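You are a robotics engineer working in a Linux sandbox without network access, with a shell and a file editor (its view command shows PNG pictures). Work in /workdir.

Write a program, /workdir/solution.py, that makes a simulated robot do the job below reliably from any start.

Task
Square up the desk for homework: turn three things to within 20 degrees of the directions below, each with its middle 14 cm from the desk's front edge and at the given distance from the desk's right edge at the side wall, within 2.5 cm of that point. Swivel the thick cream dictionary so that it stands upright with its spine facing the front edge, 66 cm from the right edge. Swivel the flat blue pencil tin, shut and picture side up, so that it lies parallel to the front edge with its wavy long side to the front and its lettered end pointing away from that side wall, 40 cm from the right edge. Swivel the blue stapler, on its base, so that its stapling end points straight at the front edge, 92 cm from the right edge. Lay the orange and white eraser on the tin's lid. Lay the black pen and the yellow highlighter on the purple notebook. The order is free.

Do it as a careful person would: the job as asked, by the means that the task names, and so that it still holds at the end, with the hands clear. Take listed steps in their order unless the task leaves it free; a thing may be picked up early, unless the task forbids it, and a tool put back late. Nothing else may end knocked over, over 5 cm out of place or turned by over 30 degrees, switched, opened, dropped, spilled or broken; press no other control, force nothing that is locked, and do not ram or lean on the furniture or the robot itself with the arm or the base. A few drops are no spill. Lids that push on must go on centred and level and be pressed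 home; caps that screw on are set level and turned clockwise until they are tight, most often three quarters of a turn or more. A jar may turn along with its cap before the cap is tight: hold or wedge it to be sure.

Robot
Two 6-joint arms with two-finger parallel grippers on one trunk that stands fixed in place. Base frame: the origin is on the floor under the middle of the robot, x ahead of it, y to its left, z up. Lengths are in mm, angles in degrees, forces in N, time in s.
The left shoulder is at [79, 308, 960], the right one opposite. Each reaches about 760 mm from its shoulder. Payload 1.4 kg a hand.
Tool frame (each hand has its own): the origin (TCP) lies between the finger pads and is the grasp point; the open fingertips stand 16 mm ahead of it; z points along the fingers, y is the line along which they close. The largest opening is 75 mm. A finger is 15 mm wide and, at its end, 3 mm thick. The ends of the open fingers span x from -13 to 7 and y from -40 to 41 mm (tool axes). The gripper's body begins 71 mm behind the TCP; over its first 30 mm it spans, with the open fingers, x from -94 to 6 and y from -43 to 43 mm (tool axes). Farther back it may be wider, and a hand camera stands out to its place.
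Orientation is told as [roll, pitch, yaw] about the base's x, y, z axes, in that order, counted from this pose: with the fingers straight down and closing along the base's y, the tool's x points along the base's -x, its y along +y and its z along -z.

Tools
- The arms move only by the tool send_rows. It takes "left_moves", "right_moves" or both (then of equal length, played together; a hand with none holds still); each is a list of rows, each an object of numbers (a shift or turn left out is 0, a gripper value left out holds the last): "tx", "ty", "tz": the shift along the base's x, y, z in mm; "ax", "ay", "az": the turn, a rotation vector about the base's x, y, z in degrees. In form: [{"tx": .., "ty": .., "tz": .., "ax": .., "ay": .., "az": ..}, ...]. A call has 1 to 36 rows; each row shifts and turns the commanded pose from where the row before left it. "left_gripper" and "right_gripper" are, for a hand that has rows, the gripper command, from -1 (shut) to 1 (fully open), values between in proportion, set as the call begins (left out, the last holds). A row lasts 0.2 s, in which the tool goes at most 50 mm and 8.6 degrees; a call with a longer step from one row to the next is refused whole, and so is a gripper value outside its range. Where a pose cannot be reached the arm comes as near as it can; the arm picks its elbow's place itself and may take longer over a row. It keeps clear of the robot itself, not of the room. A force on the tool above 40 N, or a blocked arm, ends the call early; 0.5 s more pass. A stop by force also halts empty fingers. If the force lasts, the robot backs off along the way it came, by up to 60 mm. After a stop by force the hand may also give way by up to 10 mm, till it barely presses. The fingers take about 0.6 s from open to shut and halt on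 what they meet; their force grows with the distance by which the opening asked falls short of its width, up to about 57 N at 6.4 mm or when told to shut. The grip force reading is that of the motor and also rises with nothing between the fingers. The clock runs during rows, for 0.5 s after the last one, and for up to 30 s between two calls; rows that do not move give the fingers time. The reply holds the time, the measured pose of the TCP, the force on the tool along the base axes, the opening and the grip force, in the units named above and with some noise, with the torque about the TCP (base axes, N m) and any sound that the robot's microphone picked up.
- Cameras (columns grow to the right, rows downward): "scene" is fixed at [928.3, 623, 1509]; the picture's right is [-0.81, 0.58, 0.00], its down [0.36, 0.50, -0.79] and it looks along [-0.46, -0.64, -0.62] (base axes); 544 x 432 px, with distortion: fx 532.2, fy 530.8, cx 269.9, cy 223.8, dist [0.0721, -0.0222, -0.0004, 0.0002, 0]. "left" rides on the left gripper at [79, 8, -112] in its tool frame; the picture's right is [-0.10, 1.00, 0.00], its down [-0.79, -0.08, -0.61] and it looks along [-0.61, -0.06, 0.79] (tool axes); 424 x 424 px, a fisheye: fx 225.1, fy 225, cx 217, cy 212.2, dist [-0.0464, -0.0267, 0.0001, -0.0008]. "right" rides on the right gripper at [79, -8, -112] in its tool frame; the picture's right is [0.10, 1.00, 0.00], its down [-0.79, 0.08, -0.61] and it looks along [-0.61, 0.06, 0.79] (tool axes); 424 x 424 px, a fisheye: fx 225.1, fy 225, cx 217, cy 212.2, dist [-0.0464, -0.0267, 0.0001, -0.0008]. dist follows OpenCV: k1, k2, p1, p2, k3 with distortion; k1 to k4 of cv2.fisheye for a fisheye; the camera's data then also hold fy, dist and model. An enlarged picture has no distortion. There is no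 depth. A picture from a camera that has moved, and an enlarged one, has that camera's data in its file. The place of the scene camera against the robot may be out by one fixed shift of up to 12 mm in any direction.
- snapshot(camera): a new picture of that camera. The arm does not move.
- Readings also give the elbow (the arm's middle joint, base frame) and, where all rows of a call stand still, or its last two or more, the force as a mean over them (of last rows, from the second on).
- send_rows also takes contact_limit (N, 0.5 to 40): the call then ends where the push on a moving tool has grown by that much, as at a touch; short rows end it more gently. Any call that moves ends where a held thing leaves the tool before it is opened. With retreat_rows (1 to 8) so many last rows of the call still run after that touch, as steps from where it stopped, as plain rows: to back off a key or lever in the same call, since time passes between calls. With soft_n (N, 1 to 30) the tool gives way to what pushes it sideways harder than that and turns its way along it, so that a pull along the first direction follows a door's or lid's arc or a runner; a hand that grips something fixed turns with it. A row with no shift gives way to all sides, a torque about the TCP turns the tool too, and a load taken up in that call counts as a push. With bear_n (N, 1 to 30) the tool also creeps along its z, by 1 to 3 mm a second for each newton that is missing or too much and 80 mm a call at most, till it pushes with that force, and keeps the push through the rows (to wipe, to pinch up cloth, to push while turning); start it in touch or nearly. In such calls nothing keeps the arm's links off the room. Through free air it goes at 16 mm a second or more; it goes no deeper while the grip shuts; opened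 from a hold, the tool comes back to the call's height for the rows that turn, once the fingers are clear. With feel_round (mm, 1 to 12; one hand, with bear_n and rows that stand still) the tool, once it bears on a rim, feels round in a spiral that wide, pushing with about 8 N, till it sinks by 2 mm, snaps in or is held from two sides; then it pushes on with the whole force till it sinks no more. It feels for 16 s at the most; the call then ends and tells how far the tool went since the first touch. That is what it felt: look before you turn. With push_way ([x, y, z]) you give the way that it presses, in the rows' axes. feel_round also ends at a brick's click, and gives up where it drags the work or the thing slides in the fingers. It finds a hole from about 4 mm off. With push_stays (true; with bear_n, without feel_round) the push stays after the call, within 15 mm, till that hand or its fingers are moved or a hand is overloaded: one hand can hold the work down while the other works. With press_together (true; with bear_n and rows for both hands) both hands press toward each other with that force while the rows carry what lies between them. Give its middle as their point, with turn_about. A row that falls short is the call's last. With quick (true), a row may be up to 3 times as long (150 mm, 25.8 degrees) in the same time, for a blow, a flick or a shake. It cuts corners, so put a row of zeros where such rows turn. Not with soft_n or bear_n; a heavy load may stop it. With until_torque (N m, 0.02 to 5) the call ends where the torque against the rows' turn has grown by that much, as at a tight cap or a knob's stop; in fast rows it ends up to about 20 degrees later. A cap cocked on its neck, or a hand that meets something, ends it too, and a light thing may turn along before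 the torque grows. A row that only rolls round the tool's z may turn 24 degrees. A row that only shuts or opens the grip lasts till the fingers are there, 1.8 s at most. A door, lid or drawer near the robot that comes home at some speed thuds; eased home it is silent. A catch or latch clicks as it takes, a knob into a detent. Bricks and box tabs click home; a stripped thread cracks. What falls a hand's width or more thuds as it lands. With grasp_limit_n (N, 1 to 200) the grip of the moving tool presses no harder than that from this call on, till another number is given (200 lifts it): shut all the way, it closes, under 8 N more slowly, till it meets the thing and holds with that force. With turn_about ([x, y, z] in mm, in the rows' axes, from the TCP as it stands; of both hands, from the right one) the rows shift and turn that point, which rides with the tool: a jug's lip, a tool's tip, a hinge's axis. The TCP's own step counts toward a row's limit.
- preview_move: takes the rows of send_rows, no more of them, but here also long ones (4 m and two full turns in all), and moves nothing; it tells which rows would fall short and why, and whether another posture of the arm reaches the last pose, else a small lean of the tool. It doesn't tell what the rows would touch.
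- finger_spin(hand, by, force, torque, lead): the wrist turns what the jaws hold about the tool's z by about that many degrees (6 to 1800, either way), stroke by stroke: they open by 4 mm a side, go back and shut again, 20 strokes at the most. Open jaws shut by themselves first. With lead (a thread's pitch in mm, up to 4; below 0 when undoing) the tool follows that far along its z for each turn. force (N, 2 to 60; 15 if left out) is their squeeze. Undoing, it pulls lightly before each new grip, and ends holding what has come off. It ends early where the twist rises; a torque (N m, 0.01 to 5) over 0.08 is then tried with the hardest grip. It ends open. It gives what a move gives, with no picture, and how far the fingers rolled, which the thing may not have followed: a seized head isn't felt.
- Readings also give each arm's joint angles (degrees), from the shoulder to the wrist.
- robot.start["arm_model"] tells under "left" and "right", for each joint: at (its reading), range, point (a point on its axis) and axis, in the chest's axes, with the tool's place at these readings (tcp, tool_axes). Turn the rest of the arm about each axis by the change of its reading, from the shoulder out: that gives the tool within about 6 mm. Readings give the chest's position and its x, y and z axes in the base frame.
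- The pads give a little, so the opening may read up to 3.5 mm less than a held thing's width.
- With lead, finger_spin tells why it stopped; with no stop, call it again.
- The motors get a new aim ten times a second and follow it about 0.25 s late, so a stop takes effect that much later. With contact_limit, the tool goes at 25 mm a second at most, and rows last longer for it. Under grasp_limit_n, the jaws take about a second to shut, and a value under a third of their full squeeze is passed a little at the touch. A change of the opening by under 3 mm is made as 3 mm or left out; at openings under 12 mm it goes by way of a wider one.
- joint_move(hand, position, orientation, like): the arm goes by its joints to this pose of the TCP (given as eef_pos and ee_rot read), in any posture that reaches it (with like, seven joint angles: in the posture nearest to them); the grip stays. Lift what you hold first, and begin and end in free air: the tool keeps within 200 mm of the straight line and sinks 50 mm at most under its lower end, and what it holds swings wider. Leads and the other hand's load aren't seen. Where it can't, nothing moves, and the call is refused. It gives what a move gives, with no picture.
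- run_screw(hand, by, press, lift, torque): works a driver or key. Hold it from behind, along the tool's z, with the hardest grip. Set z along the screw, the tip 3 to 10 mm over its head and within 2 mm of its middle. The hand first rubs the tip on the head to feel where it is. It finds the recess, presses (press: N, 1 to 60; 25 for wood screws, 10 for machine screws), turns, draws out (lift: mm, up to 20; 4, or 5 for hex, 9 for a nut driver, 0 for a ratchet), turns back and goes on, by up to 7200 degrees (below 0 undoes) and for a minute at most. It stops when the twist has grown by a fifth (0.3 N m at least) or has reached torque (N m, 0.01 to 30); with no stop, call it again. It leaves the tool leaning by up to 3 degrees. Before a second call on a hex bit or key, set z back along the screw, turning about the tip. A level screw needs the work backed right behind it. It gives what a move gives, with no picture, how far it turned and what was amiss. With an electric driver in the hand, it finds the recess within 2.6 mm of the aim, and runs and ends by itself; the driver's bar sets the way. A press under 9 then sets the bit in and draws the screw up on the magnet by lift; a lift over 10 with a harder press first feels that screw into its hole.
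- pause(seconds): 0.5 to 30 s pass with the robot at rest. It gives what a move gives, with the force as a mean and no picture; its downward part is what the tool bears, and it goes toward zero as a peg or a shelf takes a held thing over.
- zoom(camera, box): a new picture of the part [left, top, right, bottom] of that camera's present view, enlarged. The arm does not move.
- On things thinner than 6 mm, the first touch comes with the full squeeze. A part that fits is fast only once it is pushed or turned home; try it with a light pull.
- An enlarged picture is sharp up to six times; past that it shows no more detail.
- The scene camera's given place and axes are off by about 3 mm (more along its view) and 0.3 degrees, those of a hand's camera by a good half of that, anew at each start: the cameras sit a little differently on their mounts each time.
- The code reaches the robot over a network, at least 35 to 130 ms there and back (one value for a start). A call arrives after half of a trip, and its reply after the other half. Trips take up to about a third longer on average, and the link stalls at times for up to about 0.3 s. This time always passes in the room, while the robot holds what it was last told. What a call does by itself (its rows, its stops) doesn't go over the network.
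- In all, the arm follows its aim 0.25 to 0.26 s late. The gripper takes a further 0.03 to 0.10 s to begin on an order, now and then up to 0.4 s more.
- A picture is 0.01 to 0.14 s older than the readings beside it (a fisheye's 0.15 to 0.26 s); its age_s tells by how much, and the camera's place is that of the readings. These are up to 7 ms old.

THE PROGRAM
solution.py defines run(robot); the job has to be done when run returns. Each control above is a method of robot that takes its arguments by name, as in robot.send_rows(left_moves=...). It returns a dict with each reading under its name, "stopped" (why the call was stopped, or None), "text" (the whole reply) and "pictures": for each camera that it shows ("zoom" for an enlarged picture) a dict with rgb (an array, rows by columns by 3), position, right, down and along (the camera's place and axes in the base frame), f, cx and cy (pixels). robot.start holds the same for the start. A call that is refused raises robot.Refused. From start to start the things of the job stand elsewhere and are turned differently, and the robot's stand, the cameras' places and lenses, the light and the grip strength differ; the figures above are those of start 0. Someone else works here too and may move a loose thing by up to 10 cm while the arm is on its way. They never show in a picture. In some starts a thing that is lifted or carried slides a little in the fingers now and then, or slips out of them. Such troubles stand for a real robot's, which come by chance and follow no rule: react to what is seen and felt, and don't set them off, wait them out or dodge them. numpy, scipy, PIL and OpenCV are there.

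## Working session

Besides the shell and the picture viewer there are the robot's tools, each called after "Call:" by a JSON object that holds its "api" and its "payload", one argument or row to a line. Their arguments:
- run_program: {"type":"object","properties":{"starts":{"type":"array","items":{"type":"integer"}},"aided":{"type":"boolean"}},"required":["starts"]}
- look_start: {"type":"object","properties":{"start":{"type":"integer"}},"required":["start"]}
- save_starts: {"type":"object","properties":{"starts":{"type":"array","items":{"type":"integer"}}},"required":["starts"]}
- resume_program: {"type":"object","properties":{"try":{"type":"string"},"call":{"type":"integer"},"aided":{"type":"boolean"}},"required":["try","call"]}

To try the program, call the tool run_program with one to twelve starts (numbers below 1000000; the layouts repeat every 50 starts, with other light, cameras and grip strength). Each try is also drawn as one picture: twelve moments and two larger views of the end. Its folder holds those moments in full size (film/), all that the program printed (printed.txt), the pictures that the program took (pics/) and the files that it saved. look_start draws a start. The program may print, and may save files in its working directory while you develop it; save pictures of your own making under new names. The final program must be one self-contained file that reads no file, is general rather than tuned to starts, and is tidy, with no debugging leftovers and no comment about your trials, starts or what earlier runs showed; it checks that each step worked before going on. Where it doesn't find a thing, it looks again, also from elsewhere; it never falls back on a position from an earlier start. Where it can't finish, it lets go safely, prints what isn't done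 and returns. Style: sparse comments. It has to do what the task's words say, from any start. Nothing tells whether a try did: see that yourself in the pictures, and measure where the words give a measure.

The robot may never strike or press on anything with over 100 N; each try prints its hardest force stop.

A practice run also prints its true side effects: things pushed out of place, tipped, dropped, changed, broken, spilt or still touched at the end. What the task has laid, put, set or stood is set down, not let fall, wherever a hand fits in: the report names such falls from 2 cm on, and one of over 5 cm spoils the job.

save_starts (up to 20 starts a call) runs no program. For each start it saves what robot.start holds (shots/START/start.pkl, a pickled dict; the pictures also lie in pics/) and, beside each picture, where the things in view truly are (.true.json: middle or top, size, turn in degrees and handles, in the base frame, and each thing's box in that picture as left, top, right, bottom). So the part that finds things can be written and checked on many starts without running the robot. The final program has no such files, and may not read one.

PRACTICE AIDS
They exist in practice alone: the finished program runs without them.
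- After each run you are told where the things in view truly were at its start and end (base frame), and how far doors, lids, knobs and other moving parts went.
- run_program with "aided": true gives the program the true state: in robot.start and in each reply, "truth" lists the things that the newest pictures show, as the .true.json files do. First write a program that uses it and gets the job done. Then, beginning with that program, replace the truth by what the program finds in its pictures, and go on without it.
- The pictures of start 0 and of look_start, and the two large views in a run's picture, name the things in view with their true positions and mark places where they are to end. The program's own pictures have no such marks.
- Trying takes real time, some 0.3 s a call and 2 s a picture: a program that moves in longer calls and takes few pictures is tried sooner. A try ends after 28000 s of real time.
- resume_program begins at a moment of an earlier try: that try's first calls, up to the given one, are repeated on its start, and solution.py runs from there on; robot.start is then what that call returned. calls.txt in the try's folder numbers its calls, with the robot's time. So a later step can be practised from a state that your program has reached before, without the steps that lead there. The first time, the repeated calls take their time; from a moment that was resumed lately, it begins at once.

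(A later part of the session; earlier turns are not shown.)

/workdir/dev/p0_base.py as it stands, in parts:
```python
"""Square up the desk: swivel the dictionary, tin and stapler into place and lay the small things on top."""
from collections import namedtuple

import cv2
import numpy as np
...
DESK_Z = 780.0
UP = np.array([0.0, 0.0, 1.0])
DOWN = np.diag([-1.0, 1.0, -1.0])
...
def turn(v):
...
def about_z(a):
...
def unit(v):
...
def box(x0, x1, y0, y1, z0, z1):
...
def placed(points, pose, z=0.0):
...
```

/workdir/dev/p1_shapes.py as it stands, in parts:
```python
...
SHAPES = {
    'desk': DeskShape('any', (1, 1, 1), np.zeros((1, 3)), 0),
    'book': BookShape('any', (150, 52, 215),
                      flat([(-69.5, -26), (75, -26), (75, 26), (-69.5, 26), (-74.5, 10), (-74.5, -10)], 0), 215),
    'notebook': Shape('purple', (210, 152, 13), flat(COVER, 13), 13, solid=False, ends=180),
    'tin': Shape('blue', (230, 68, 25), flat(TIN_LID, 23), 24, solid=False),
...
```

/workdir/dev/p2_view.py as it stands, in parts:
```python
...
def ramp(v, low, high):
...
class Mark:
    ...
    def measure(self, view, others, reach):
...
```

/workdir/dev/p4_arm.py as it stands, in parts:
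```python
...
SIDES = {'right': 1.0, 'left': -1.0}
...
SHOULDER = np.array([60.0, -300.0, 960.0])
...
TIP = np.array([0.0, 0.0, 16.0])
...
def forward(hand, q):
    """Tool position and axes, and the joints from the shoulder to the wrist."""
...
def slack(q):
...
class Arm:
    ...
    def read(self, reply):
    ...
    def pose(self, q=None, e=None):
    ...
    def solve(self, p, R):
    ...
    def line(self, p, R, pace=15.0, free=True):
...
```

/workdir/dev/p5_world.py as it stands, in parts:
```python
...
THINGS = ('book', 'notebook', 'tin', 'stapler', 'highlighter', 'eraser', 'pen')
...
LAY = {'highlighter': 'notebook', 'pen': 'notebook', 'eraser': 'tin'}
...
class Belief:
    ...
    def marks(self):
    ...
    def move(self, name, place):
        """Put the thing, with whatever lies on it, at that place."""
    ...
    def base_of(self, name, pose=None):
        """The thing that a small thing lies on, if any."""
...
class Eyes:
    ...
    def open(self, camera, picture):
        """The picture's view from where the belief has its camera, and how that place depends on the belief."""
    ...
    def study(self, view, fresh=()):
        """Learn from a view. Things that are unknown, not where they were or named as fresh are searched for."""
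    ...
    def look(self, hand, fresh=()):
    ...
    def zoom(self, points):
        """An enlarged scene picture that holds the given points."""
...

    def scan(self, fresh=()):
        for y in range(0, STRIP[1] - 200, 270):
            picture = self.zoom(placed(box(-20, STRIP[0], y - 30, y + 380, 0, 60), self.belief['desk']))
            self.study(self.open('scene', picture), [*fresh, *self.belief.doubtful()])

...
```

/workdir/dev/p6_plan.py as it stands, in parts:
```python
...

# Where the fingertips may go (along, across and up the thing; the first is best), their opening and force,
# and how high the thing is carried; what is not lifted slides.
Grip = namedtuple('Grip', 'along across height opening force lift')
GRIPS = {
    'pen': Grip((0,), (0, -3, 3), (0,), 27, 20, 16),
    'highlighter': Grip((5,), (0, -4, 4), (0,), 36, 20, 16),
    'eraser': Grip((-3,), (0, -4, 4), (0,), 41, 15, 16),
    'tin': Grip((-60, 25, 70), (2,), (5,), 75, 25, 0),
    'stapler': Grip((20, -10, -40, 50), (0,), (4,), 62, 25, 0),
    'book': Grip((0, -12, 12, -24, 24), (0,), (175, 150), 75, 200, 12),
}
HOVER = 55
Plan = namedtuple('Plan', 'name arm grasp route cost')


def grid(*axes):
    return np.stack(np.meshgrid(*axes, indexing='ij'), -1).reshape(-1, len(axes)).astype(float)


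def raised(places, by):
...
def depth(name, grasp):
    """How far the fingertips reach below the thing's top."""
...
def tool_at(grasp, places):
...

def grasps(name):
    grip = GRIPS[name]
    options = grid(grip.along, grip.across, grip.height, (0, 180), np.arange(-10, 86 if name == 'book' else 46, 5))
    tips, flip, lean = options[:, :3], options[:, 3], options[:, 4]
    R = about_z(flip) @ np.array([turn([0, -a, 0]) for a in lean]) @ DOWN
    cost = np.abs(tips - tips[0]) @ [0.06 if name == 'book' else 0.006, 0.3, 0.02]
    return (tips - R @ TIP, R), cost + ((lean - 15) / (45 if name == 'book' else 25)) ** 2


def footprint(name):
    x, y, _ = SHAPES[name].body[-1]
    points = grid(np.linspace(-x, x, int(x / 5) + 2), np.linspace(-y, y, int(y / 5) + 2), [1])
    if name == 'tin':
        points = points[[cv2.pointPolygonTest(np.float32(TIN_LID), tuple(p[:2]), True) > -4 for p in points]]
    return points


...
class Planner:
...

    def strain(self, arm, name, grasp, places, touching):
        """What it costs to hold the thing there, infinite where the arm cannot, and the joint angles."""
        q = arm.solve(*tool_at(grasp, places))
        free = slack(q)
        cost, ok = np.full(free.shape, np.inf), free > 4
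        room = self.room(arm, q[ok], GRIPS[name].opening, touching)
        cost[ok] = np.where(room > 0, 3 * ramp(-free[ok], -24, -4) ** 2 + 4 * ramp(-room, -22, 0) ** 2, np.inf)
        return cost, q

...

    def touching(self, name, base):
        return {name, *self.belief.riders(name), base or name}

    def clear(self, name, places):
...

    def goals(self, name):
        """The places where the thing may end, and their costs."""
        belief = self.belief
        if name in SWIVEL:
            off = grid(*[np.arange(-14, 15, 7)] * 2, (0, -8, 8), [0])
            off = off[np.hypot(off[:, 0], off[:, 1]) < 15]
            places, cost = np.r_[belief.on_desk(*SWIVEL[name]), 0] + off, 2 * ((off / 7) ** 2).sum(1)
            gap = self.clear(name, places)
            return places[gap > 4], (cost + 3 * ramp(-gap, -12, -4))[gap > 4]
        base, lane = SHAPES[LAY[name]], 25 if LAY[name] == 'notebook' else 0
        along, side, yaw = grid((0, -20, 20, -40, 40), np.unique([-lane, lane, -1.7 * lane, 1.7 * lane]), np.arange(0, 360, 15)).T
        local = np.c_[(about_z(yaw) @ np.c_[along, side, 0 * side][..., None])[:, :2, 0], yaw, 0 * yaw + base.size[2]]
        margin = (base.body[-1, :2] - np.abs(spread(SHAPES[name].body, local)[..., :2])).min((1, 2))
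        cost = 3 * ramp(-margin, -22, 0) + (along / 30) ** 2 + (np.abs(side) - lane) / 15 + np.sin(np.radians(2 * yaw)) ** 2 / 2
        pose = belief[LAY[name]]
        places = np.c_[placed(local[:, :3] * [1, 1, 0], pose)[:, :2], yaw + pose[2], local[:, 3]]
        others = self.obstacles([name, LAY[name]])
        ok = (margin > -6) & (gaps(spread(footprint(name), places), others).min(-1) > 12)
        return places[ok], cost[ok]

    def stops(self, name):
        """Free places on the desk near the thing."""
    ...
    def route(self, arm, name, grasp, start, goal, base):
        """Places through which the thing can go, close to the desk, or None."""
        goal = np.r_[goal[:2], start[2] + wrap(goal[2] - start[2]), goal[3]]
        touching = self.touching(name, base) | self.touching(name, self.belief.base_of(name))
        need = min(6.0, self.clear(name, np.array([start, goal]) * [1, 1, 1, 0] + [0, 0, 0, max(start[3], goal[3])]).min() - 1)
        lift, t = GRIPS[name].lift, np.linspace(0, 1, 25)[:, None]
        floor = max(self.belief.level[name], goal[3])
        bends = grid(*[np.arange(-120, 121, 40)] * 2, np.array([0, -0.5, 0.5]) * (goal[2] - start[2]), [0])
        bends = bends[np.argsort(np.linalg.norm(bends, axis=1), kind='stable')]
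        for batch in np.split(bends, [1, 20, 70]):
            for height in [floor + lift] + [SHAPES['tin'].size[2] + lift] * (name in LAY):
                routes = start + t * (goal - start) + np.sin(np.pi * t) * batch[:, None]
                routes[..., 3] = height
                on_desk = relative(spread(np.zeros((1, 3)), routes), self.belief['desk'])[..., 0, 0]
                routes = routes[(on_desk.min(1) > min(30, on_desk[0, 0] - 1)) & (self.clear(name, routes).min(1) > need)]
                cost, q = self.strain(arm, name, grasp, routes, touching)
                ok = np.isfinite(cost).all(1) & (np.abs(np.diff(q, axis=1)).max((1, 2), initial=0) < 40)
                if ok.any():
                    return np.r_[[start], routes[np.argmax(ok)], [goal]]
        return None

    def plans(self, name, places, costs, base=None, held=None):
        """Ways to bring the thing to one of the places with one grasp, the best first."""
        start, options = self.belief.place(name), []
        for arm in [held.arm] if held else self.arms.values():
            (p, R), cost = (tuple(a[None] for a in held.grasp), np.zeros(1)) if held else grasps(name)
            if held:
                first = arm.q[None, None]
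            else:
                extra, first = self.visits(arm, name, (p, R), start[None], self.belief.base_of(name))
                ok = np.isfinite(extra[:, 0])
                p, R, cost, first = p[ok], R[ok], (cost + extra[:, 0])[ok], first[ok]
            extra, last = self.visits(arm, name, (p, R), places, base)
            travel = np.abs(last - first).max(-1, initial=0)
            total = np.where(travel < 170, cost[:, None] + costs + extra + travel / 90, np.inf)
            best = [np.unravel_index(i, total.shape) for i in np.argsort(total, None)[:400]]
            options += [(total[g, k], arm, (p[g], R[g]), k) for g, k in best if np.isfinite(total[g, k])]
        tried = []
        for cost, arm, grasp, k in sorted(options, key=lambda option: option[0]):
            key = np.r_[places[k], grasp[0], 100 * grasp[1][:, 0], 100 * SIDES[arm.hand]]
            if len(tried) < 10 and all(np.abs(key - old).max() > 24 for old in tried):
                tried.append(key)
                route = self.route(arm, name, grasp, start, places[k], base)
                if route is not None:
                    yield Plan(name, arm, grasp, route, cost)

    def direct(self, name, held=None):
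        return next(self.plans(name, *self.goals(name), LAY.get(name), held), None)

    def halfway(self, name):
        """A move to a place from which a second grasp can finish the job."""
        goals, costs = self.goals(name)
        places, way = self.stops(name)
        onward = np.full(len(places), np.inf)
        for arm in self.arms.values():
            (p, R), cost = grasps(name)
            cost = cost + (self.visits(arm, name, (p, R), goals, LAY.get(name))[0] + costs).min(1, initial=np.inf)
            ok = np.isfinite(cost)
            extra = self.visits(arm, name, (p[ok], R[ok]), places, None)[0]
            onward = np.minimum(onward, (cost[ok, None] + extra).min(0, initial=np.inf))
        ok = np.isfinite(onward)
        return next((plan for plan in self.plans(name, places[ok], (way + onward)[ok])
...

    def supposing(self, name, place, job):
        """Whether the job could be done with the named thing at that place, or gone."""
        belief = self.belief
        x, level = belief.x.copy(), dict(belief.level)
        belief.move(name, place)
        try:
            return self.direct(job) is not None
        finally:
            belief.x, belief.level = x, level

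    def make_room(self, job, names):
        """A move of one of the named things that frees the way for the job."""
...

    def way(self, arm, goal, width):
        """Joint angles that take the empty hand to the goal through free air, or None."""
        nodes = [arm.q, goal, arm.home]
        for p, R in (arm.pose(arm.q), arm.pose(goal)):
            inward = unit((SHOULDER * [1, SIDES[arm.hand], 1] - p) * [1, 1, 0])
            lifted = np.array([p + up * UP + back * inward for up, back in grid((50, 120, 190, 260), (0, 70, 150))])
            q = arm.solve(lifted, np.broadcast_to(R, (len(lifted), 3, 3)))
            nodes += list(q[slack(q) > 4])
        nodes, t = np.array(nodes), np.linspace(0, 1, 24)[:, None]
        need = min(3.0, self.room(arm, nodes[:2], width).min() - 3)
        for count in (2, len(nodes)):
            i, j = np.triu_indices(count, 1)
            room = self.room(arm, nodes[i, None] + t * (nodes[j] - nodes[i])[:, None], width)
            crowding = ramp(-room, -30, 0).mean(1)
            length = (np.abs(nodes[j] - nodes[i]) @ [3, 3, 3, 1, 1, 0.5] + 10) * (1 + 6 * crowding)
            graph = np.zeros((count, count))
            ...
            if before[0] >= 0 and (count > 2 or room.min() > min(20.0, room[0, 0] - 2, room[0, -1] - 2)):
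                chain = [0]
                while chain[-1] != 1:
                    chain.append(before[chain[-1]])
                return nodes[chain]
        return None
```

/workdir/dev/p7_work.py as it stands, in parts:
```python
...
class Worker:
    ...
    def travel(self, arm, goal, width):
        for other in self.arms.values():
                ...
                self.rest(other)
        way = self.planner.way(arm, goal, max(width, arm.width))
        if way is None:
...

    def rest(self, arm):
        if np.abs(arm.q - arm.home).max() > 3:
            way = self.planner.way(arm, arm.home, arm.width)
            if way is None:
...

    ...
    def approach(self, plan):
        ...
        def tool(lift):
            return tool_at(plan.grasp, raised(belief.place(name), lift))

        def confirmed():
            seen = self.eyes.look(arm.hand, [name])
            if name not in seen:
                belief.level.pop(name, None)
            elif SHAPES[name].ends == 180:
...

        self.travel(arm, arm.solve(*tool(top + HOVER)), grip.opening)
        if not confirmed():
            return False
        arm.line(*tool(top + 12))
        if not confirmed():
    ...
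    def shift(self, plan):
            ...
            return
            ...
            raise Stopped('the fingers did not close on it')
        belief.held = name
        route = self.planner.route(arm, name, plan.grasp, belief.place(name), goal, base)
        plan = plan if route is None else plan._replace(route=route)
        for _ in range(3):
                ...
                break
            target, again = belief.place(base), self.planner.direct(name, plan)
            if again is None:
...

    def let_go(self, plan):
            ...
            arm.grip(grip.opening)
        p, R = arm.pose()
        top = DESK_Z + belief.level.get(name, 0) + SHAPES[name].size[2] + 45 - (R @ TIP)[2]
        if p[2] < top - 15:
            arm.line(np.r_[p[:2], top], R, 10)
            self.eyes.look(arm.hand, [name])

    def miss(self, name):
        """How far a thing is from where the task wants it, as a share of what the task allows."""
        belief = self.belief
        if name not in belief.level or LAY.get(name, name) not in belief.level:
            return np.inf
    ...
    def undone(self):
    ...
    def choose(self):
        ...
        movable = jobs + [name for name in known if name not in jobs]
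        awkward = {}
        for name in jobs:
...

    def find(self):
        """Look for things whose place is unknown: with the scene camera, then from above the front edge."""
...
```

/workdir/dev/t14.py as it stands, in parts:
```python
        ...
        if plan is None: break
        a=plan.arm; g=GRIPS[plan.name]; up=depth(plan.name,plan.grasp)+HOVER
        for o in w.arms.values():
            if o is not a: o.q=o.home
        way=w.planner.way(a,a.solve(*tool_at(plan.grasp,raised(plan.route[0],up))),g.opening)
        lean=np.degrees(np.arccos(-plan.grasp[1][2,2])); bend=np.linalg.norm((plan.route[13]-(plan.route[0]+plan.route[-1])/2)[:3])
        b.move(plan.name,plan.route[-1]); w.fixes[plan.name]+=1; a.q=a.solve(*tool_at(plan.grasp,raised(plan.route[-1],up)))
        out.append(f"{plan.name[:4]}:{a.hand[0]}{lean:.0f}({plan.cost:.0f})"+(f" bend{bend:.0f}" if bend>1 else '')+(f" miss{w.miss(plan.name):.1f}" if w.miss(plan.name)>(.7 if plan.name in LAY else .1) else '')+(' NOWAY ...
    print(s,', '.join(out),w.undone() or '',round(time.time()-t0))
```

```bash
cd /workdir/dev && python - <<'E'
s=open('p6_plan.py').read()
s=s.replace('''Grip = namedtuple('Grip', 'along across height opening force lift')''','''Grip = namedtuple('Grip', 'along across height skew opening force lift')''')
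s=s.replace('''# Where the fingertips may go (along, across and up the thing; the first is best), their opening and force,
# and how high the thing is carried; what is not lifted slides.''','''# Where the fingertips may go (along, across and up the thing; the first is best), by how much their closing
# may swivel it, their opening and force, and how high the thing is carried; what is not lifted slides.''')
a=s.index("GRIPS = {"); b=s.index("def grid")
s=s[:a]+'''GRIPS = {
    'pen': Grip((0,), (0, -3, 3), (0,), (0,), 27, 20, 16),
    'highlighter': Grip((5,), (0, -4, 4), (0,), (0,), 36, 20, 16),
    'eraser': Grip((-3,), (0, -4, 4), (0,), (0,), 41, 15, 16),
    'tin': Grip((-60, 25, 70), (2,), (5,), (0,), 75, 25, 0),
    'stapler': Grip((20, -10, -35, 50), (0,), (4,), (0, -12, 12, -22, 22), 75, 25, 0),
    'book': Grip((0, -12, 12, -24, 24), (0,), (175, 150), (0,), 75, 200, 12),
}
CLEAR = 12
Plan = namedtuple('Plan', 'name arm grasp skew route cost')


'''+s[b:]
a=s.index("def grasps"); b=s.index("def footprint")
s=s[:a]+'''def skewed(name, grasp, skew, place):
    """The thing's place once fingers that stand askew to it have closed."""
    z = grasp[1][..., 2]
    pivot = grasp[0] + grasp[1] @ TIP + z * (depth(name, grasp) / 2 / np.minimum(z[..., 2], -0.5))[..., None]
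    moved = ((about_z(place[2]) - about_z(place[2] + skew)) @ pivot[..., None])[..., 0]
    return place + np.stack([moved[..., 0], moved[..., 1], skew, 0 * skew], -1)


def hover(arm, p, R):
    """A pose to look from: higher than this one and nearer to the shoulder."""
    return p + 45 * UP + 30 * unit((SHOULDER * [1, SIDES[arm.hand], 1] - p) * [1, 1, 0]), R


def grasps(name):
    """Tool positions and axes, skews and costs."""
    grip, book = GRIPS[name], name == 'book'
    options = grid(grip.along, grip.across, grip.height, grip.skew, (0, 180), np.arange(-10, 86 if book else 46, 5))
    flip, lean = options[:, 4:].T
    R = about_z(flip) @ np.array([turn([0, -a, 0]) for a in lean]) @ DOWN
    cost = np.abs(options - options[0])[:, :4] @ [0.06 if book else 0.006, 0.3, 0.02, 0.15]
    return options[:, :3] - R @ TIP, R, options[:, 3], cost + ((lean - 15) / (45 if book else 25)) ** 2


'''+s[b:]
a=s.index("    def strain"); b=s.index("    def touching")
s=s[:a]+'''    def strain(self, arm, name, p, R, touching):
        """What it costs to have the tool there, infinite where the arm cannot, and the joint angles."""
        q = arm.solve(p, R)
        free = slack(q)
        cost, ok = np.full(free.shape, np.inf), free > 4
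        room = self.room(arm, q[ok], GRIPS[name].opening, touching)
        cost[ok] = np.where(room > 0, 3 * ramp(-free[ok], -24, -4) ** 2 + 4 * ramp(-room, -22, 0) ** 2, np.inf)
        return cost, q

    def visits(self, arm, name, grasp, places, base):
        """Strain for each grasp at each place, with the way down to it."""
        grasp, touching = (grasp[0][:, None], grasp[1][:, None]), self.touching(name, base)
        p, R = tool_at(grasp, places)
        cost, q = self.strain(arm, name, p, R, touching)
        ok = np.isfinite(cost)
        above = (p + (depth(name, grasp)[..., None] + CLEAR) * UP)[ok], R[ok]
        cost[ok] += 0.2 * sum(self.strain(arm, name, *pose, touching)[0] for pose in (above, hover(arm, *above)))
        return cost, q

'''+s[b:]
s=s.replace("def goals(self, name):","def goals(self, name, within):").replace('''off = grid(*[np.arange(-14, 15, 7)] * 2, (0, -8, 8), [0])
            off = off[np.hypot(off[:, 0], off[:, 1]) < 15]''','''off = grid(*[np.arange(-18, 19, 6)] * 2, (0, -7, 7), [0])
            off = off[np.hypot(off[:, 0], off[:, 1]) <= within]''')
s=s.replace("self.strain(arm, name, grasp, routes, touching)","self.strain(arm, name, *tool_at(grasp, routes), touching)")
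a=s.index("    def plans"); b=s.index("    def supposing")
s=s[:a]+'''    def plans(self, name, places, costs, base=None, held=None):
        """Ways to bring the thing to one of the places with one grasp, the best first."""
        place, options = self.belief.place(name), []
        for arm in [held.arm] if held else self.arms.values():
            if held:
                (p, R), skew, cost, first = (a[None] for a in held.grasp), np.zeros(1), np.zeros(1), arm.q[None, None]
            else:
                p, R, skew, cost = grasps(name)
                starts = skewed(name, (p, R), skew, place)
                extra, first = self.visits(arm, name, (p, R), starts[:, None], self.belief.base_of(name))
                ok = np.isfinite(extra[:, 0]) & ((skew == 0) | (self.clear(name, starts) > 10))
                p, R, skew, cost, first = (a[ok] for a in (p, R, skew, cost + extra[:, 0], first))
            extra, last = self.visits(arm, name, (p, R), places, base)
            travel = np.abs(last - first).max(-1, initial=0)
            total = np.where(travel < 170, cost[:, None] + costs + extra + travel / 90, np.inf)
            best = [np.unravel_index(i, total.shape) for i in np.argsort(total, None)[:400]]
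            options += [(total[g, k], arm, (p[g], R[g]), skew[g], k) for g, k in best if np.isfinite(total[g, k])]
        tried = []
        for cost, arm, grasp, skew, k in sorted(options, key=lambda option: option[0]):
            key = np.r_[places[k], grasp[0], 100 * grasp[1][:, 0], 100 * SIDES[arm.hand]]
            if len(tried) < 12 and all(np.abs(key - old).max() > 24 for old in tried):
                tried.append(key)
                start = skewed(name, grasp, skew, place)
                route = self.route(arm, name, grasp, start, places[k], base)
                lookout = arm.solve(*hover(arm, *tool_at(grasp, raised(start, depth(name, grasp) + CLEAR))))
                if route is not None and (held or self.way(arm, arm.home, lookout, 75) is not None):
                    yield Plan(name, arm, grasp, skew, route, cost)

    def direct(self, name, within=9, held=None):
        return next(self.plans(name, *self.goals(name, within), LAY.get(name), held), None)

    def halfway(self, name, within=9):
        """A move to a place from which a second grasp can finish the job."""
        goals, costs = self.goals(name, within)
        places, way = self.stops(name)
        onward = np.full(len(places), np.inf)
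        p, R, skew, cost = grasps(name)
        for arm in self.arms.values():
            end = cost + (self.visits(arm, name, (p, R), goals, LAY.get(name))[0] + costs).min(1, initial=np.inf)
            ok = np.isfinite(end) & (skew == 0)
            extra = self.visits(arm, name, (p[ok], R[ok]), places, None)[0]
            onward = np.minimum(onward, (end[ok, None] + extra).min(0, initial=np.inf))
        ok = np.isfinite(onward)
        return next((plan for plan in self.plans(name, places[ok], (way + onward)[ok])
                     if self.supposing(name, plan.route[-1], name, within)), None)

'''+s[b:]
s=s.replace("def supposing(self, name, place, job):","def supposing(self, name, place, job, within=18):").replace("return self.direct(job) is not None","return self.direct(job, within) is not None")
s=s.replace("def way(self, arm, goal, width):","def way(self, arm, start, goal, width):").replace("nodes = [arm.q, goal, arm.home]","nodes = [start, goal, arm.home]").replace("for p, R in (arm.pose(arm.q), arm.pose(goal)):","for p, R in (arm.pose(start), arm.pose(goal)):").replace("grid((50, 120, 190, 260), (0, 70, 150))","grid((50, 130, 220, 300), (0, 80, 170))")
s=s.replace("take the empty hand to the goal","take the empty hand from start to goal")
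open('p6_plan.py','w').write(s)
s=open('p7_work.py').read()
s=s.replace("self.planner.way(arm, goal,","self.planner.way(arm, arm.q, goal,").replace("self.planner.way(arm, arm.home,","self.planner.way(arm, arm.q, arm.home,")
s=s.replace("return tool_at(plan.grasp, raised(belief.place(name), lift))","return tool_at(plan.grasp, raised(skewed(name, plan.grasp, plan.skew, belief.place(name)), lift))")
s=s.replace("arm.solve(*tool(top + HOVER))","arm.solve(*hover(arm, *tool(top + CLEAR)))").replace("tool(top + 12)","tool(top + CLEAR)")
s=s.replace('''            seen = self.eyes.look(arm.hand, [name])
            if name not in seen:
''','''            if name not in self.eyes.look(arm.hand, [name]) and name not in self.eyes.inspect(name):
''')
s=s.replace('''        belief.held = name
        route''','''        belief.held = name
        belief.move(name, skewed(name, plan.grasp, plan.skew, belief.place(name)))
        route''')
s=s.replace("self.planner.direct(name, plan)","self.planner.direct(name, held=plan)")
a=s.index("        p, R = arm.pose()\n        top = DESK_Z"); b=s.index("    def miss")
s=s[:a]+'''        p, R = arm.pose()
        p[2] = max(p[2], DESK_Z + belief.level.get(name, 0) + SHAPES[name].size[2] + CLEAR - (R @ TIP)[2])
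        arm.line(p, R, 10)
        q = arm.solve(*hover(arm, p, R))
        if slack(q) > 2 and self.planner.room(arm, q, arm.width) > 0:
            arm.line(*hover(arm, p, R), 20)
        if name not in self.eyes.look(arm.hand, [name]):
            self.eyes.inspect(name)

'''+s[b:]
a=s.index("        awkward = {}"); b=s.index("    def find")
s=s[:a]+'''        planner, awkward = self.planner, []
        for plan in filter(None, map(planner.direct, jobs)):
            if plan.cost < 6:
                return plan
            awkward.append(plan)
        others = chain(map(planner.halfway, jobs), (planner.direct(name, 18) for name in jobs),
                       (planner.halfway(name, 18) for name in jobs), (planner.make_room(name, movable) for name in jobs))
        return min(awkward, key=lambda plan: plan.cost) if awkward else next(filter(None, others), None)

'''+s[b:]
open('p7_work.py','w').write(s)
s=open('p0_base.py').read()
s=s.replace("from collections import namedtuple\n","from collections import namedtuple\nfrom itertools import chain\n")
open('p0_base.py','w').write(s)
s=open('p6_plan.py').read()
s=s.replace('''                chain = [0]
                while chain[-1] != 1:
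                    chain.append(before[chain[-1]])
                return nodes[chain]''','''                visited = [0]
                while visited[-1] != 1:
                    visited.append(before[visited[-1]])
                return nodes[visited]''')
open('p6_plan.py','w').write(s)
s=open('p5_world.py').read()
s=s.replace('''    def scan(self''','''    def inspect(self, name):
        picture = self.zoom(placed(box(-170, 170, -170, 170, 0, SHAPES[name].size[2]), self.belief[name]))
        return self.study(self.open('scene', picture), [name])

    def scan(self''')
open('p5_world.py','w').write(s)
E
sed -i "s/up=depth(plan.name,plan.grasp)+HOVER/up=depth(plan.name,plan.grasp)+CLEAR/; s/w.planner.way(a,a.solve(\*tool_at(plan.grasp,raised(plan.route\[0\],up))),/w.planner.way(a,a.q,a.solve(*hover(a,*tool_at(plan.grasp,raised(plan.route[0],up)))),/; s/{lean:.0f}(/{lean:.0f}{'s%d'%plan.skew if plan.skew else ''}(/" t14.py; python t14.py
```

```text
0 high:r20(1), pen:r15(2), tin:r15(3), eras:r20(1), book:r60(3)+, stap:l15(0)  2
1 high:r15(1), pen:r25(2), tin:r5(1), eras:r25(1), book:r45(1)+, stap:l15(1)  2
2 high:r15(1), pen:r20(4), tin:r15(3) miss0.3, eras:r20(1), book:l45(1), stap:l25(1)+  1
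3 high:r25(2), eras:r30(1)+, book:r65(4)+, stap:l20(1), pen:r25(9), tin:r20(4) miss1.2, tin:r30(2)  2
4 high:r25(1), pen:r30(3), eras:r30(3)+, book:r65(4)+, stap:l45s22(9), tin:l35(3) miss2.3+++, tin:r30(1)  2
5 high:r30(2), tin:r25(5) miss0.3+, eras:r20(1)+, book:r55(3)+, stap:l20(1), pen:r35(10)  1
6 high:r15(1), pen:r25(3), tin:r15(3), eras:r20(4), book:r55(4)+, stap:l35s12(4)  1
7 high:r5(1), pen:r10(2), tin:l20(1)+, eras:r20(0), book:l40(1), stap:l15(1)++  2
8 high:r25(1), stap:l30(2), pen:r35(7), tin:r15(4) miss1.2, tin:r30(2), book:r50(7) miss1.3+, book:l40(1), eras:r40(3)  3
9 high:r15(1), pen:r25(6), tin:r20(4), eras:r45(6)+, book:r60(3)+, stap:l10(1)  1
10 high:r5(1), book:r75(4)+, eras:r30(3)+, stap:l35s12(4), pen:r5(11), tin:l35(4) miss1.7+, tin:r25(3)  2
11 high:r5(1), pen:r15(2), tin:r5(1), eras:r5(1) bend57++, book:r45(1)++, stap:l15(1)  2
12 high:r25(2), pen:r25(5), eras:r30(1)+, book:r75(4)+, stap:l15(1), tin:r20(3) miss1.7, tin:r30(2)  2
13 high:r0(1), pen:r10(5), tin:l35(1)+++, eras:r15(1), book:l35(1), stap:l15(1)++  2
14 high:r20(1), pen:r20(5), tin:r10(1), eras:r5(1), book:r60(3)+, stap:l30(2)  1
15 high:r25(1), pen:r30(2), tin:r5(5) miss0.2, eras:r10(6)+, stap:l20(1), book:r50(7) miss0.2  1
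16 high:r0(1), pen:r35(3), tin:r15(3), eras:r15(1), stap:l25(1), book:l80(7)+  1
17 high:r15(1), pen:r15(1), tin:l30(1)+, eras:r15(1), book:l40(1), stap:l15(1)++  2
19 high:r20(1), pen:r15(4), tin:r15(3), eras:r15(0), book:r60(3)+, stap:l25(1)  1
```

```bash
cd /workdir/dev && cat > devtail.py <<'E'


# ---- development only
import pickle, time, traceback
np.set_printoptions(suppress=True, linewidth=200, precision=1)
_N={'book':'book','blue pencil tin':'tin','stapler':'stapler','eraser':'eraser','pen':'pen','highlighter':'highlighter','notebook':'notebook'}
class Spy:
    def __init__(s, robot):
        s.r, s.start, s.Refused, s.log, s.truth = robot, robot.start, robot.Refused, [('start', {}, robot.start)], {}
        s.note(robot.start)
    def note(s, r):
        for t in r.get('truth') or []:
            if t['name'] in _N:
                n=_N[t['name']]; v=np.array([*t['centre'],t['yaw']+(90 if n in('book','notebook') else 0)],float)
                if n in s.truth and (np.abs(v-s.truth[n])[:3].max()>1.5): T('      TRUTH',n,s.truth[n],'->',v)
                s.truth[n]=v
    def __getattr__(s, name):
        def call(**kw):
            r = getattr(s.r, name)(**kw); s.log.append((name, kw, r)); s.note(r)
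            if r.get('stopped'): T('   STOPPED', r['stopped'])
            for line in r.get('text','').split('\n'):
                if 'sound' in line or 'heard' in line: T('   ', line[:150])
            return r
        return call
_trace=None; _spy=None; _views=[]
def T(*a): print(len(_spy.log)-1 if _spy else 0, *a, file=_trace, flush=True)
def _wrap(cls, name, before=None, after=None):
    f=getattr(cls,name)
    def g(self,*a,**k):
        if before: before(self,*a,**k)
        r=f(self,*a,**k)
        if after: after(self,r,*a,**k)
        return r
    setattr(cls,name,g)
def _plan(w,p):
    if p is None: T('PLAN none', w.undone()); return
    T('PLAN',p.name,p.arm.hand,'lean',round(np.degrees(np.arccos(-p.grasp[1][2,2]))),'tip',p.grasp[0]+p.grasp[1]@TIP,'skew',p.skew,'cost',round(p.cost,1),p.route[0],'->',p.route[-1])
def _study(e,r,view,fresh=()):
    b=e.belief; M=b.marks()
    for m in M: m.measure(view,M,4)
    T('  look',view.camera,' '.join(f'{m.name[:3]}{"*"*(m.name in fresh)}:{m.support:.2f}/{m.count}' for m in M if m.count>=6),'LOST '+str([n for n in THINGS if n not in b.level]) if len(b.level)<8 else '',
      *[b.place(n) for n in fresh[:1] if n in b.level], 'dz %.1f'%(e.arms[view.camera].pose()[0][2]-DESK_Z) if view.tool else '')
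    _views.append((len(_spy.log)-1,view.camera,view.pos,view.R,{n:b.place(n) for n in b.level},b.held,b.x.copy()))
def _follow(a,r,path,*x,**k):
    d=forward(a.hand,a.q)[0]-forward(a.hand,path[-1])[0]; rep=_spy.log[-1][2]
    T('    move',a.hand[0],len(path),'err',d,'dq',a.q-path[-1],'F',np.array(rep[a.hand+'_force']).round(),'w',a.width,'load %.1f'%a.load if a.load else '')
_wrap(Worker,'choose',after=_plan); _wrap(Eyes,'study',after=_study); _wrap(Arm,'follow',after=_follow)
_wrap(Arm,'grip',after=lambda a,r,*x,**k: T('    grip',x,a.width,_spy.log[-1][2][a.hand+'_finger_force']))
_run = run; _print = print
def run(robot):
    global _trace,_spy
    _trace=open('trace.txt','w'); _spy = Spy(robot); t = time.process_time()
    try: _run(_spy)
    except Exception: T(traceback.format_exc()); raise
    finally:
        print('calls', len(_spy.log), 'pics', sum(n in ('zoom', 'snapshot') for n, _, _ in _spy.log), 'cpu', round(time.process_time() - t))
        pickle.dump((_spy.log,_views), open('log.pkl', 'wb'))
E
cat > build.sh <<'E'
#!/bin/sh
cd /workdir/dev; cat p0_base.py p1_shapes.py p2_view.py p3_find.py p4_arm.py p5_world.py p6_plan.py p7_work.py > ../solution.py
[ "$1" = final ] || cat devtail.py >> ../solution.py
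E
chmod +x build.sh; ./build.sh; wc -l ../solution.py
```

```text
1519 ../solution.py
```

Call:
{"api": "run_program", "payload": {
  "starts": [0],
  "aided": true
}}

```text
start 0: the program ran to its end; ended at 315 s after 216 calls; force stops 0; side effects: none; picture: runs/008_start0/film.png
truly, at the start (base frame, mm): book middle [553.0, 93.0, 887.0], turned -45.0 degrees; desk front strip top [505.0, 140.0, 780.0], turned -90.0 degrees; stapler middle [484.0, 342.0, 796.0], turned -50.0 degrees; highlighter middle [405.0, -219.0, 788.0], turned -100.0 degrees; notebook middle [578.0, -407.0, 786.0], turned -94.0 degrees; blue pencil tin middle [529.0, -132.0, 791.0], turned -40.0 degrees; eraser middle [395.0, -7.0, 786.0], turned 3.0 degrees; pen middle [414.0, -422.0, 785.0], turned 70.0 degrees; highlighter cap middle [396.0, -267.0, 788.0], turned -101.0 degrees; stapler arm middle [485.0, 341.0, 821.0], turned to -0.0 degrees (shut 0.0, open 9.0); pencil tin lid middle [530.0, -130.0, 804.0], turned to -0.0 degrees (shut 0.0, open 130.0)
truly, at the end (base frame, mm): book middle [504.0, 111.0, 887.0], turned -91.0 degrees; desk front strip top [505.0, 140.0, 780.0], turned -90.0 degrees; stapler middle [508.0, 369.0, 796.0], turned -1.0 degrees; highlighter middle [579.0, -433.0, 801.0], turned 172.0 degrees; notebook middle [578.0, -408.0, 786.0], turned -94.0 degrees; blue pencil tin middle [510.0, -143.0, 791.0], turned -90.0 degrees; eraser middle [509.0, -144.0, 811.0], turned 90.0 degrees; pen middle [564.0, -377.0, 797.0], turned 161.0 degrees; pencil tin lid middle [512.0, -143.0, 804.0], turned to -0.0 degrees (shut 0.0, open 130.0); stapler arm middle [510.0, 369.0, 821.0], turned to -0.0 degrees (shut 0.0, open 9.0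); highlighter cap middle [531.0, -430.0, 801.0], turned 176.0 degrees
truly, parts that move: stapler arm turns from 0 (shut) to 9 (open) degrees: -0 at the start, -0 to -0 on the way, -0 at the end; pencil tin lid turns from 0 (shut) to 130 (open) degrees: -0 at the start, -0 to -0 on the way, -0 at the end; top drawer unit drawer slides from 0 (shut) to 445 (open) mm: 0 at the start, 0 to 0 on the way, 0 at the end; dark brown magazine cover turns from 0 (shut) to 180 (open) degrees: -0 at the start, -0 to -0 on the way, -0 at the end; navy magazine cover turns from 0 (shut) to 180 (open) degrees: -0 at the start, -0 to -0 on the way, -0 at the end; thick reading book cover turns from 0 (shut) to 180 (open) degrees: -0 at the start, -0 to -0 on the way, -0 at the end; backpack zip pull turns from 0 (shut) to 175 (open) degrees: 25 at the start, 25 to 25 on the way, 25 at the end; middle drawer unit drawer slides from 0 (shut) to 445 (open) mm: 0 at the start, 0 to 0 on the way, 0 at the end
Not done: pen
calls 217 pics 92 cpu 48
```

```bash
cd /workdir && wc -l dev/p*.py; grep -v "TRUTH" runs/008_start0/trace.txt | cut -c1-190 | head -75; grep PLAN runs/008_start0/trace.txt | cut -c1-170
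```

```text
   84 dev/p0_base.py
   86 dev/p1_shapes.py
  203 dev/p2_view.py
  173 dev/p3_find.py
  171 dev/p4_arm.py
  235 dev/p5_world.py
  276 dev/p6_plan.py
  234 dev/p7_work.py
 1462 total
1   look scene des:0.94/125 boo:0.91/142 not:0.99/63 tin:0.97/44 sta:0.98/56 hig:0.96/18 era:0.98/14 pen:0.88/15  
2   look scene des:0.90/128 boo*:0.99/81 not:0.99/154 tin:0.99/107 hig:0.81/45 pen:0.80/38  [557.1  80.8  44.9   0. ] 
3   look scene des:0.90/94 boo*:0.93/290 not:1.00/110 tin:0.98/92 hig:0.87/38 era:0.97/27 pen:0.75/26  [556.4  79.7  45.    0. ] 
4   look scene des:0.95/109 boo:0.89/237 not:1.00/24 tin:0.98/74 sta*:0.94/92 hig:0.90/31 era:0.98/22 pen:0.42/6  [485.6 325.8 310.4   0. ] 
5   look scene des:0.96/137 boo:0.89/243 sta:0.94/95 hig:0.88/22 era:0.98/23  
5   look right des:0.91/117 boo:0.97/48 not:0.71/22 tin:0.95/44 sta:0.13/18 hig:0.86/43 era:0.91/15 pen:0.87/31  dz 219.0
5   look left des:0.27/100 boo:0.90/58 not:0.91/26 tin:0.89/28 sta:0.88/35 hig:0.95/12 era:0.82/12  dz 215.8
5   look scene des:0.94/126 boo:0.91/141 not:0.99/63 tin:0.97/44 sta:0.98/55 hig:0.96/18 era:0.96/14 pen:0.85/16  
5   look scene des:0.97/127 not:0.96/205 tin:0.97/41 pen:0.75/50  
5 PLAN highlighter right lean 20 tip [5. 0. 0.] skew 0.0 cost 0.7 [ 404.8 -233.3   80.     0. ] -> [ 577.8 -439.7   -4.4   13. ]
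6     move r 14 err [ 0.1 -0.7 -1.6] dq [-0.2  0.1  0.2 -0.4 -0.1 -0.1] F [0. 1. 2.] w 36.0 
7   look right des:0.80/63 not:0.95/9 tin:0.91/57 hig*:0.97/59 era:0.76/15  [ 407.2 -232.4   79.7    0. ] dz 87.2
8     move r 4 err [ 0.8 -0.1  1.2] dq [ 0.1 -0.2  0.  -0.2  0.3  0.3] F [-3.  0.  1.] w 36.0 
9   look right des:0.19/46 not:0.99/9 tin:0.95/60 hig*:0.96/77  [ 407.6 -232.9   79.5    0. ] dz 44.9
10     move r 5 err [-0.6  0.1  6.6] dq [ 0.1 -1.1 -0.1  1.1  0.1  0. ] F [-0. -0.  8.] w 36.0 
11   look right des:0.26/42 tin:0.96/41 hig:0.95/81  dz 17.6
12     grip (0, 20) 16.5 16.7
13     move r 3 err [-0.7  0.8  0.7] dq [ 0.1 -0.1 -0.1  0.3 -0.2  0. ] F [-1. -1. -3.] w 16.5 
15     move r 36 err [-1.4  0.3  1.6] dq [ 0.  -0.4  0.4  0.2  0.1 -0.2] F [-7.  3.  0.] w 16.5 
16   look right des:0.23/44 not*:0.90/166 tin:0.93/12  [ 580.9 -419.4   -4.2    0. ] dz 46.7
17     move r 5 err [0.  0.6 7.5] dq [ 0.1 -0.6 -0.6  1.2  0.   0. ] F [ 6. -1.  5.] w 16.5 
18     grip (36,) 36.2 0.0
19     move r 3 err [-0.6  1.7  1.5] dq [ 0.1  0.3 -0.9  1.2 -0.2  0. ] F [-7.  3. -2.] w 36.5 
20     move r 3 err [-2.1  1.1 -1.1] dq [ 0.2 -0.3  0.7 -0.1  0.3  0.1] F [ 9. -2.  0.] w 36.5 
21   look right des:0.35/43 not:0.96/132 tin:0.96/30 hig*:0.98/54 pen:0.82/20  [ 574.4 -441.4  175.7   13. ] dz 100.3
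21 PLAN pen right lean 20 tip [0. 0. 0.] skew 0.0 cost 2.0 [ 414.7 -429.    70.1    0. ] -> [ 567.8 -390.1  160.7   13. ]
22     move r 17 err [-0.5  0.9 -1.3] dq [-0.   0.3 -0.2  0.3 -0.3 -0.1] F [ 4. -1. -1.] w 27.3 
23   look right des:0.49/92 not:0.81/72 hig:0.98/36 pen*:0.88/51  [ 413.1 -439.7   70.4    0. ] dz 80.7
24     move r 4 err [ 2.2 -0.4  1.5] dq [-0.  -0.1 -0.2 -0.1 -0.2  0. ] F [-2.  2.  1.] w 27.3 
25   look right des:0.52/89 not:0.79/83 hig:0.98/39 pen*:0.71/69  [ 415.4 -432.1   69.7    0. ] dz 39.8
26     move r 1 err [-0.4 -0.3  0.9] dq [-0.  -0.1 -0.   0.2  0.1 -0.1] F [-4.  0. -0.] w 27.3 
27     move r 4 err [ 0.  -0.1  8.5] dq [-0.  -1.3 -0.1  1.  -0.   0.1] F [-1. -0.  8.] w 27.5 
28   look right des:0.57/83 not:0.74/89 hig:0.97/35 pen:0.60/67  dz 19.5
29     grip (0, 20) 8.7 30.4
30     move r 4 err [-0.8  1.  -0.6] dq [ 0.1 -0.1  0.3 -0.1 -0.   0.1] F [ 0. -0. -3.] w 8.7 
31     move r 30 err [0.2 0.5 1.2] dq [ 0.  -0.3  0.2 -0.2 -0.1  0.1] F [-6.  0. -0.] w 8.7 
32   look right des:0.59/41 not*:0.90/148 tin:0.99/17 hig:0.99/55  [ 579.2 -419.5   -4.     0. ] dz 56.3
33     move r 7 err [ 0.4 -1.3  7.3] dq [-0.1 -1.   0.1  0.3  0.  -0. ] F [ 5. -2.  6.] w 8.7 
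34     grip (27,) 26.7 0.0
35     move r 2 err [-0.7  0.1 -2.5] dq [-0.   0.3  0.   0.   0.  -0. ] F [ 0. -0. -2.] w 26.7 
36     move r 3 err [ 0.1  1.3 -0.2] dq [ 0.2  0.1 -0.1  0.1  0.1 -0.1] F [ 5. -2.  0.] w 26.7 
37   look right des:0.69/42 not:0.89/122 tin:0.99/32 hig:0.98/40 pen*:0.86/54  [ 559.3 -383.9  161.6   13. ] dz 93.9
37 PLAN tin right lean 15 tip [25.  2.  5.] skew 0.0 cost 2.7 [ 531.5 -140.4  319.9    0. ] -> [ 513.  -154.8  269.8    0. ]
38     move r 12 err [0.9 0.2 4.5] dq [-0.1 -1.1  0.9 -0.9 -0.1 -0.1] F [-4. -2. -1.] w 75.1 
39   look right des:0.71/69 not:0.89/42 tin*:0.96/127 hig:0.90/11 pen:0.73/13  [ 531.1 -141.   319.8    0. ] dz 99.5
40     move r 4 err [-0.4 -0.2  0.3] dq [-0.1  0.1 -0.2  0.3 -0.3 -0. ] F [-7. -2. -0.] w 75.1 
41   look right des:0.29/20 not:0.90/28 tin*:0.97/133 hig:0.88/13 pen:0.84/15  [ 531.1 -142.1  319.7    0. ] dz 52.5
42     move r 4 err [ 1.2  0.5 -2.3] dq [ 0.1  0.4 -0.2 -0.3  0.2  0.4] F [10.  3.  1.] w 75.1 
43     move r 1 err [ 0.8 -0.6 -0.9] dq [-0.1 -0.1  0.3 -0.4 -0.1  0.3] F [1. 1. 0.] w 75.1 
44   look right des:0.61/10 not:0.85/24 tin:0.94/144 hig:0.85/12 pen:0.65/11  dz 19.1
45     grip (0, 25) 66.4 21.5
46     move r 24 err [ 1.4 -0.3 -0.8] dq [-0.   0.4 -0.6  0.2  0.1 -0.1] F [5. 2. 0.] w 66.4 
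47     grip (75,) 75.1 0.1
48     move r 4 err [ 0.6 -0.7 -1.2] dq [-0.1  0.4 -0.5  0.3  0.   0. ] F [ 1.  1. -2.] w 75.1 
49     move r 3 err [-1.3 -0.6 -2.1] dq [-0.   0.1  0.4 -0.1  0.   0.3] F [4. 1. 0.] w 75.1 
50   look right des:0.73/42 not:0.90/33 tin*:0.96/103 hig:0.92/24 pen:0.82/25  [ 514.  -152.8  270.3    0. ] dz 96.2
50 PLAN eraser right lean 20 tip [-3.  0.  0.] skew 0.0 cost 1.3 [398.2 -15.5   3.8   0. ] -> [ 514.  -152.8   90.3   25. ]
51     move r 16 err [0.8 0.4 0.5] dq [ 0.  -0.1  0.1 -0.3  0.1  0. ] F [ 6.  6. -1.] w 40.9 
52   look right des:0.32/100 boo:0.94/14 not:0.87/31 tin:0.95/52 sta:0.76/29 hig:0.86/21 era*:0.95/28 pen:0.90/19  [395.4 -16.4   3.4   0. ] dz 82.3
53     move r 4 err [ 1.5 -1.7  1.2] dq [-0.3 -0.2  0.1 -0.  -0.1 -0.1] F [-4. -4.  0.] w 40.9 
54   look right des:0.39/91 boo:0.88/12 not:0.82/25 tin:0.92/44 sta:0.87/26 hig:0.76/10 era*:0.99/35 pen:0.84/16  [396.5 -16.1   2.8   0. ] dz 40.5
55     move r 1 err [ 0.3 -0.4  1.5] dq [ 0.1 -0.2  0.   0.1  0.4 -0.1] F [-3. -4. -0.] w 40.9 
56     move r 1 err [2.  1.  0.3] dq [-0.1 -0.   0.  -0.5 -0.   0.2] F [-0.  0.  1.] w 40.9 
57     move r 1 err [-1.8 -1.4 -0.1] dq [ 0.2 -0.   0.   0.5  0.4 -0.2] F [-1. -2. -0.] w 40.9 
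58     move r 4 err [-0.3 -0.9  7.3] dq [-0.1 -0.9 -0.4  1.4 -0.1  0.1] F [1. 3. 7.] w 41.2 
59   look right des:0.62/88 boo:0.87/7 not:0.74/24 tin:0.94/31 sta:0.90/24 hig:0.74/8 era:0.98/36 pen:0.72/13  dz 17.5
60     grip (0, 15) 21.5 11.2
61     move r 4 err [ 0.7  0.2 -1.2] dq [-0.1  0.4 -0.4  0.2 -0.1 -0.1] F [ 0. -0. -3.] w 21.5 
63     move r 42 err [ 0.6 -0.5  0.6] dq [-0.1  0.4 -0.9  0.8  0.  -0. ] F [-12.  -2.  -1.] w 21.5 
64   look right des:0.76/46 boo:0.77/13 tin*:0.96/116  [ 516.2 -152.5  270.5    0. ] dz 57.9
65     move r 5 err [0.2 1.5 5.8] dq [ 0.1 -0.2 -1.   1.2 -0.2  0.1] F [4. 0. 4.] w 21.5 
66     grip (41,) 40.6 0.0
67     move r 3 err [ 0.8 -0.6 -2. ] dq [-0.1  0.6 -0.6  0.3  0.   0. ] F [ 2.  0. -2.] w 40.6 
68     move r 3 err [-1.6  0.6 -0.6] dq [ 0.1 -0.2  0.4 -0.2  0.   0.1] F [5. 1. 1.] w 40.6 
69   look right des:0.37/45 boo:0.98/19 tin:0.96/109 era*:0.97/31  [ 513.2 -152.1   89.8   25. ] dz 108.4
5 PLAN highlighter right lean 20 tip [5. 0. 0.] skew 0.0 cost 0.7 [ 404.8 -233.3   80.     0. ] -> [ 577.8 -439.7   -4.4   13. ]
21 PLAN pen right lean 20 tip [0. 0. 0.] skew 0.0 cost 2.0 [ 414.7 -429.    70.1    0. ] -> [ 567.8 -390.1  160.7   13. ]
37 PLAN tin right lean 15 tip [25.  2.  5.] skew 0.0 cost 2.7 [ 531.5 -140.4  319.9    0. ] -> [ 513.  -154.8  269.8    0. ]
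50 PLAN eraser right lean 20 tip [-3.  0.  0.] skew 0.0 cost 1.3 [398.2 -15.5   3.8   0. ] -> [ 514.  -152.8   90.3   25. ]
69 PLAN book right lean 60 tip [-24.   0. 175.] skew 0.0 cost 3.4 [556.6  83.1  44.5   0. ] -> [513.6 105.2  -0.2   0. ]
81 PLAN book right lean 60 tip [-24.   0. 175.] skew 0.0 cost 3.4 [557.1  84.   44.8   0. ] -> [514.1 104.4  -0.2   0. ]
93 PLAN book right lean 60 tip [-24.   0. 175.] skew 0.0 cost 3.4 [557.   83.9  44.8   0. ] -> [514.2 104.7  -0.2   0. ]
105 PLAN book right lean 60 tip [-24.   0. 175.] skew 0.0 cost 3.4 [557.   83.8  44.8   0. ] -> [514.2 104.9  -0.2   0. ]
117 PLAN book right lean 60 tip [-24.   0. 175.] skew 0.0 cost 3.4 [556.9  83.6  44.7   0. ] -> [514.3 105.1  -0.2   0. ]
129 PLAN book right lean 60 tip [-24.   0. 175.] skew 0.0 cost 3.4 [557.   83.8  44.7   0. ] -> [514.3 105.2  -0.2   0. ]
141 PLAN book right lean 60 tip [-24.   0. 175.] skew 0.0 cost 3.4 [557.   83.8  44.7   0. ] -> [514.3 105.3  -0.2   0. ]
153 PLAN book right lean 60 tip [-24.   0. 175.] skew 0.0 cost 3.4 [557.   83.8  44.7   0. ] -> [514.4 105.4  -0.2   0. ]
158 PLAN book right lean 60 tip [-24.   0. 175.] skew 0.0 cost 3.4 [556.4  84.4  44.8   0. ] -> [514.4 105.4  -0.2   0. ]
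182 PLAN book left lean 35 tip [  0.   0. 175.] skew 0.0 cost 0.2 [498.9 100.2  -0.1   0. ] -> [514.3 105.4  -0.2   0. ]
190 PLAN stapler left lean 15 tip [20.  0.  4.] skew 0.0 cost 0.5 [492.  346.7 307.    0. ] -> [515.3 365.4 359.8   0. ]
195 PLAN stapler left lean 15 tip [20.  0.  4.] skew 0.0 cost 0.5 [489.  331.5 310.    0. ] -> [515.2 365.4 359.8   0. ]
211 PLAN none []
216 PLAN none ['pen']
```

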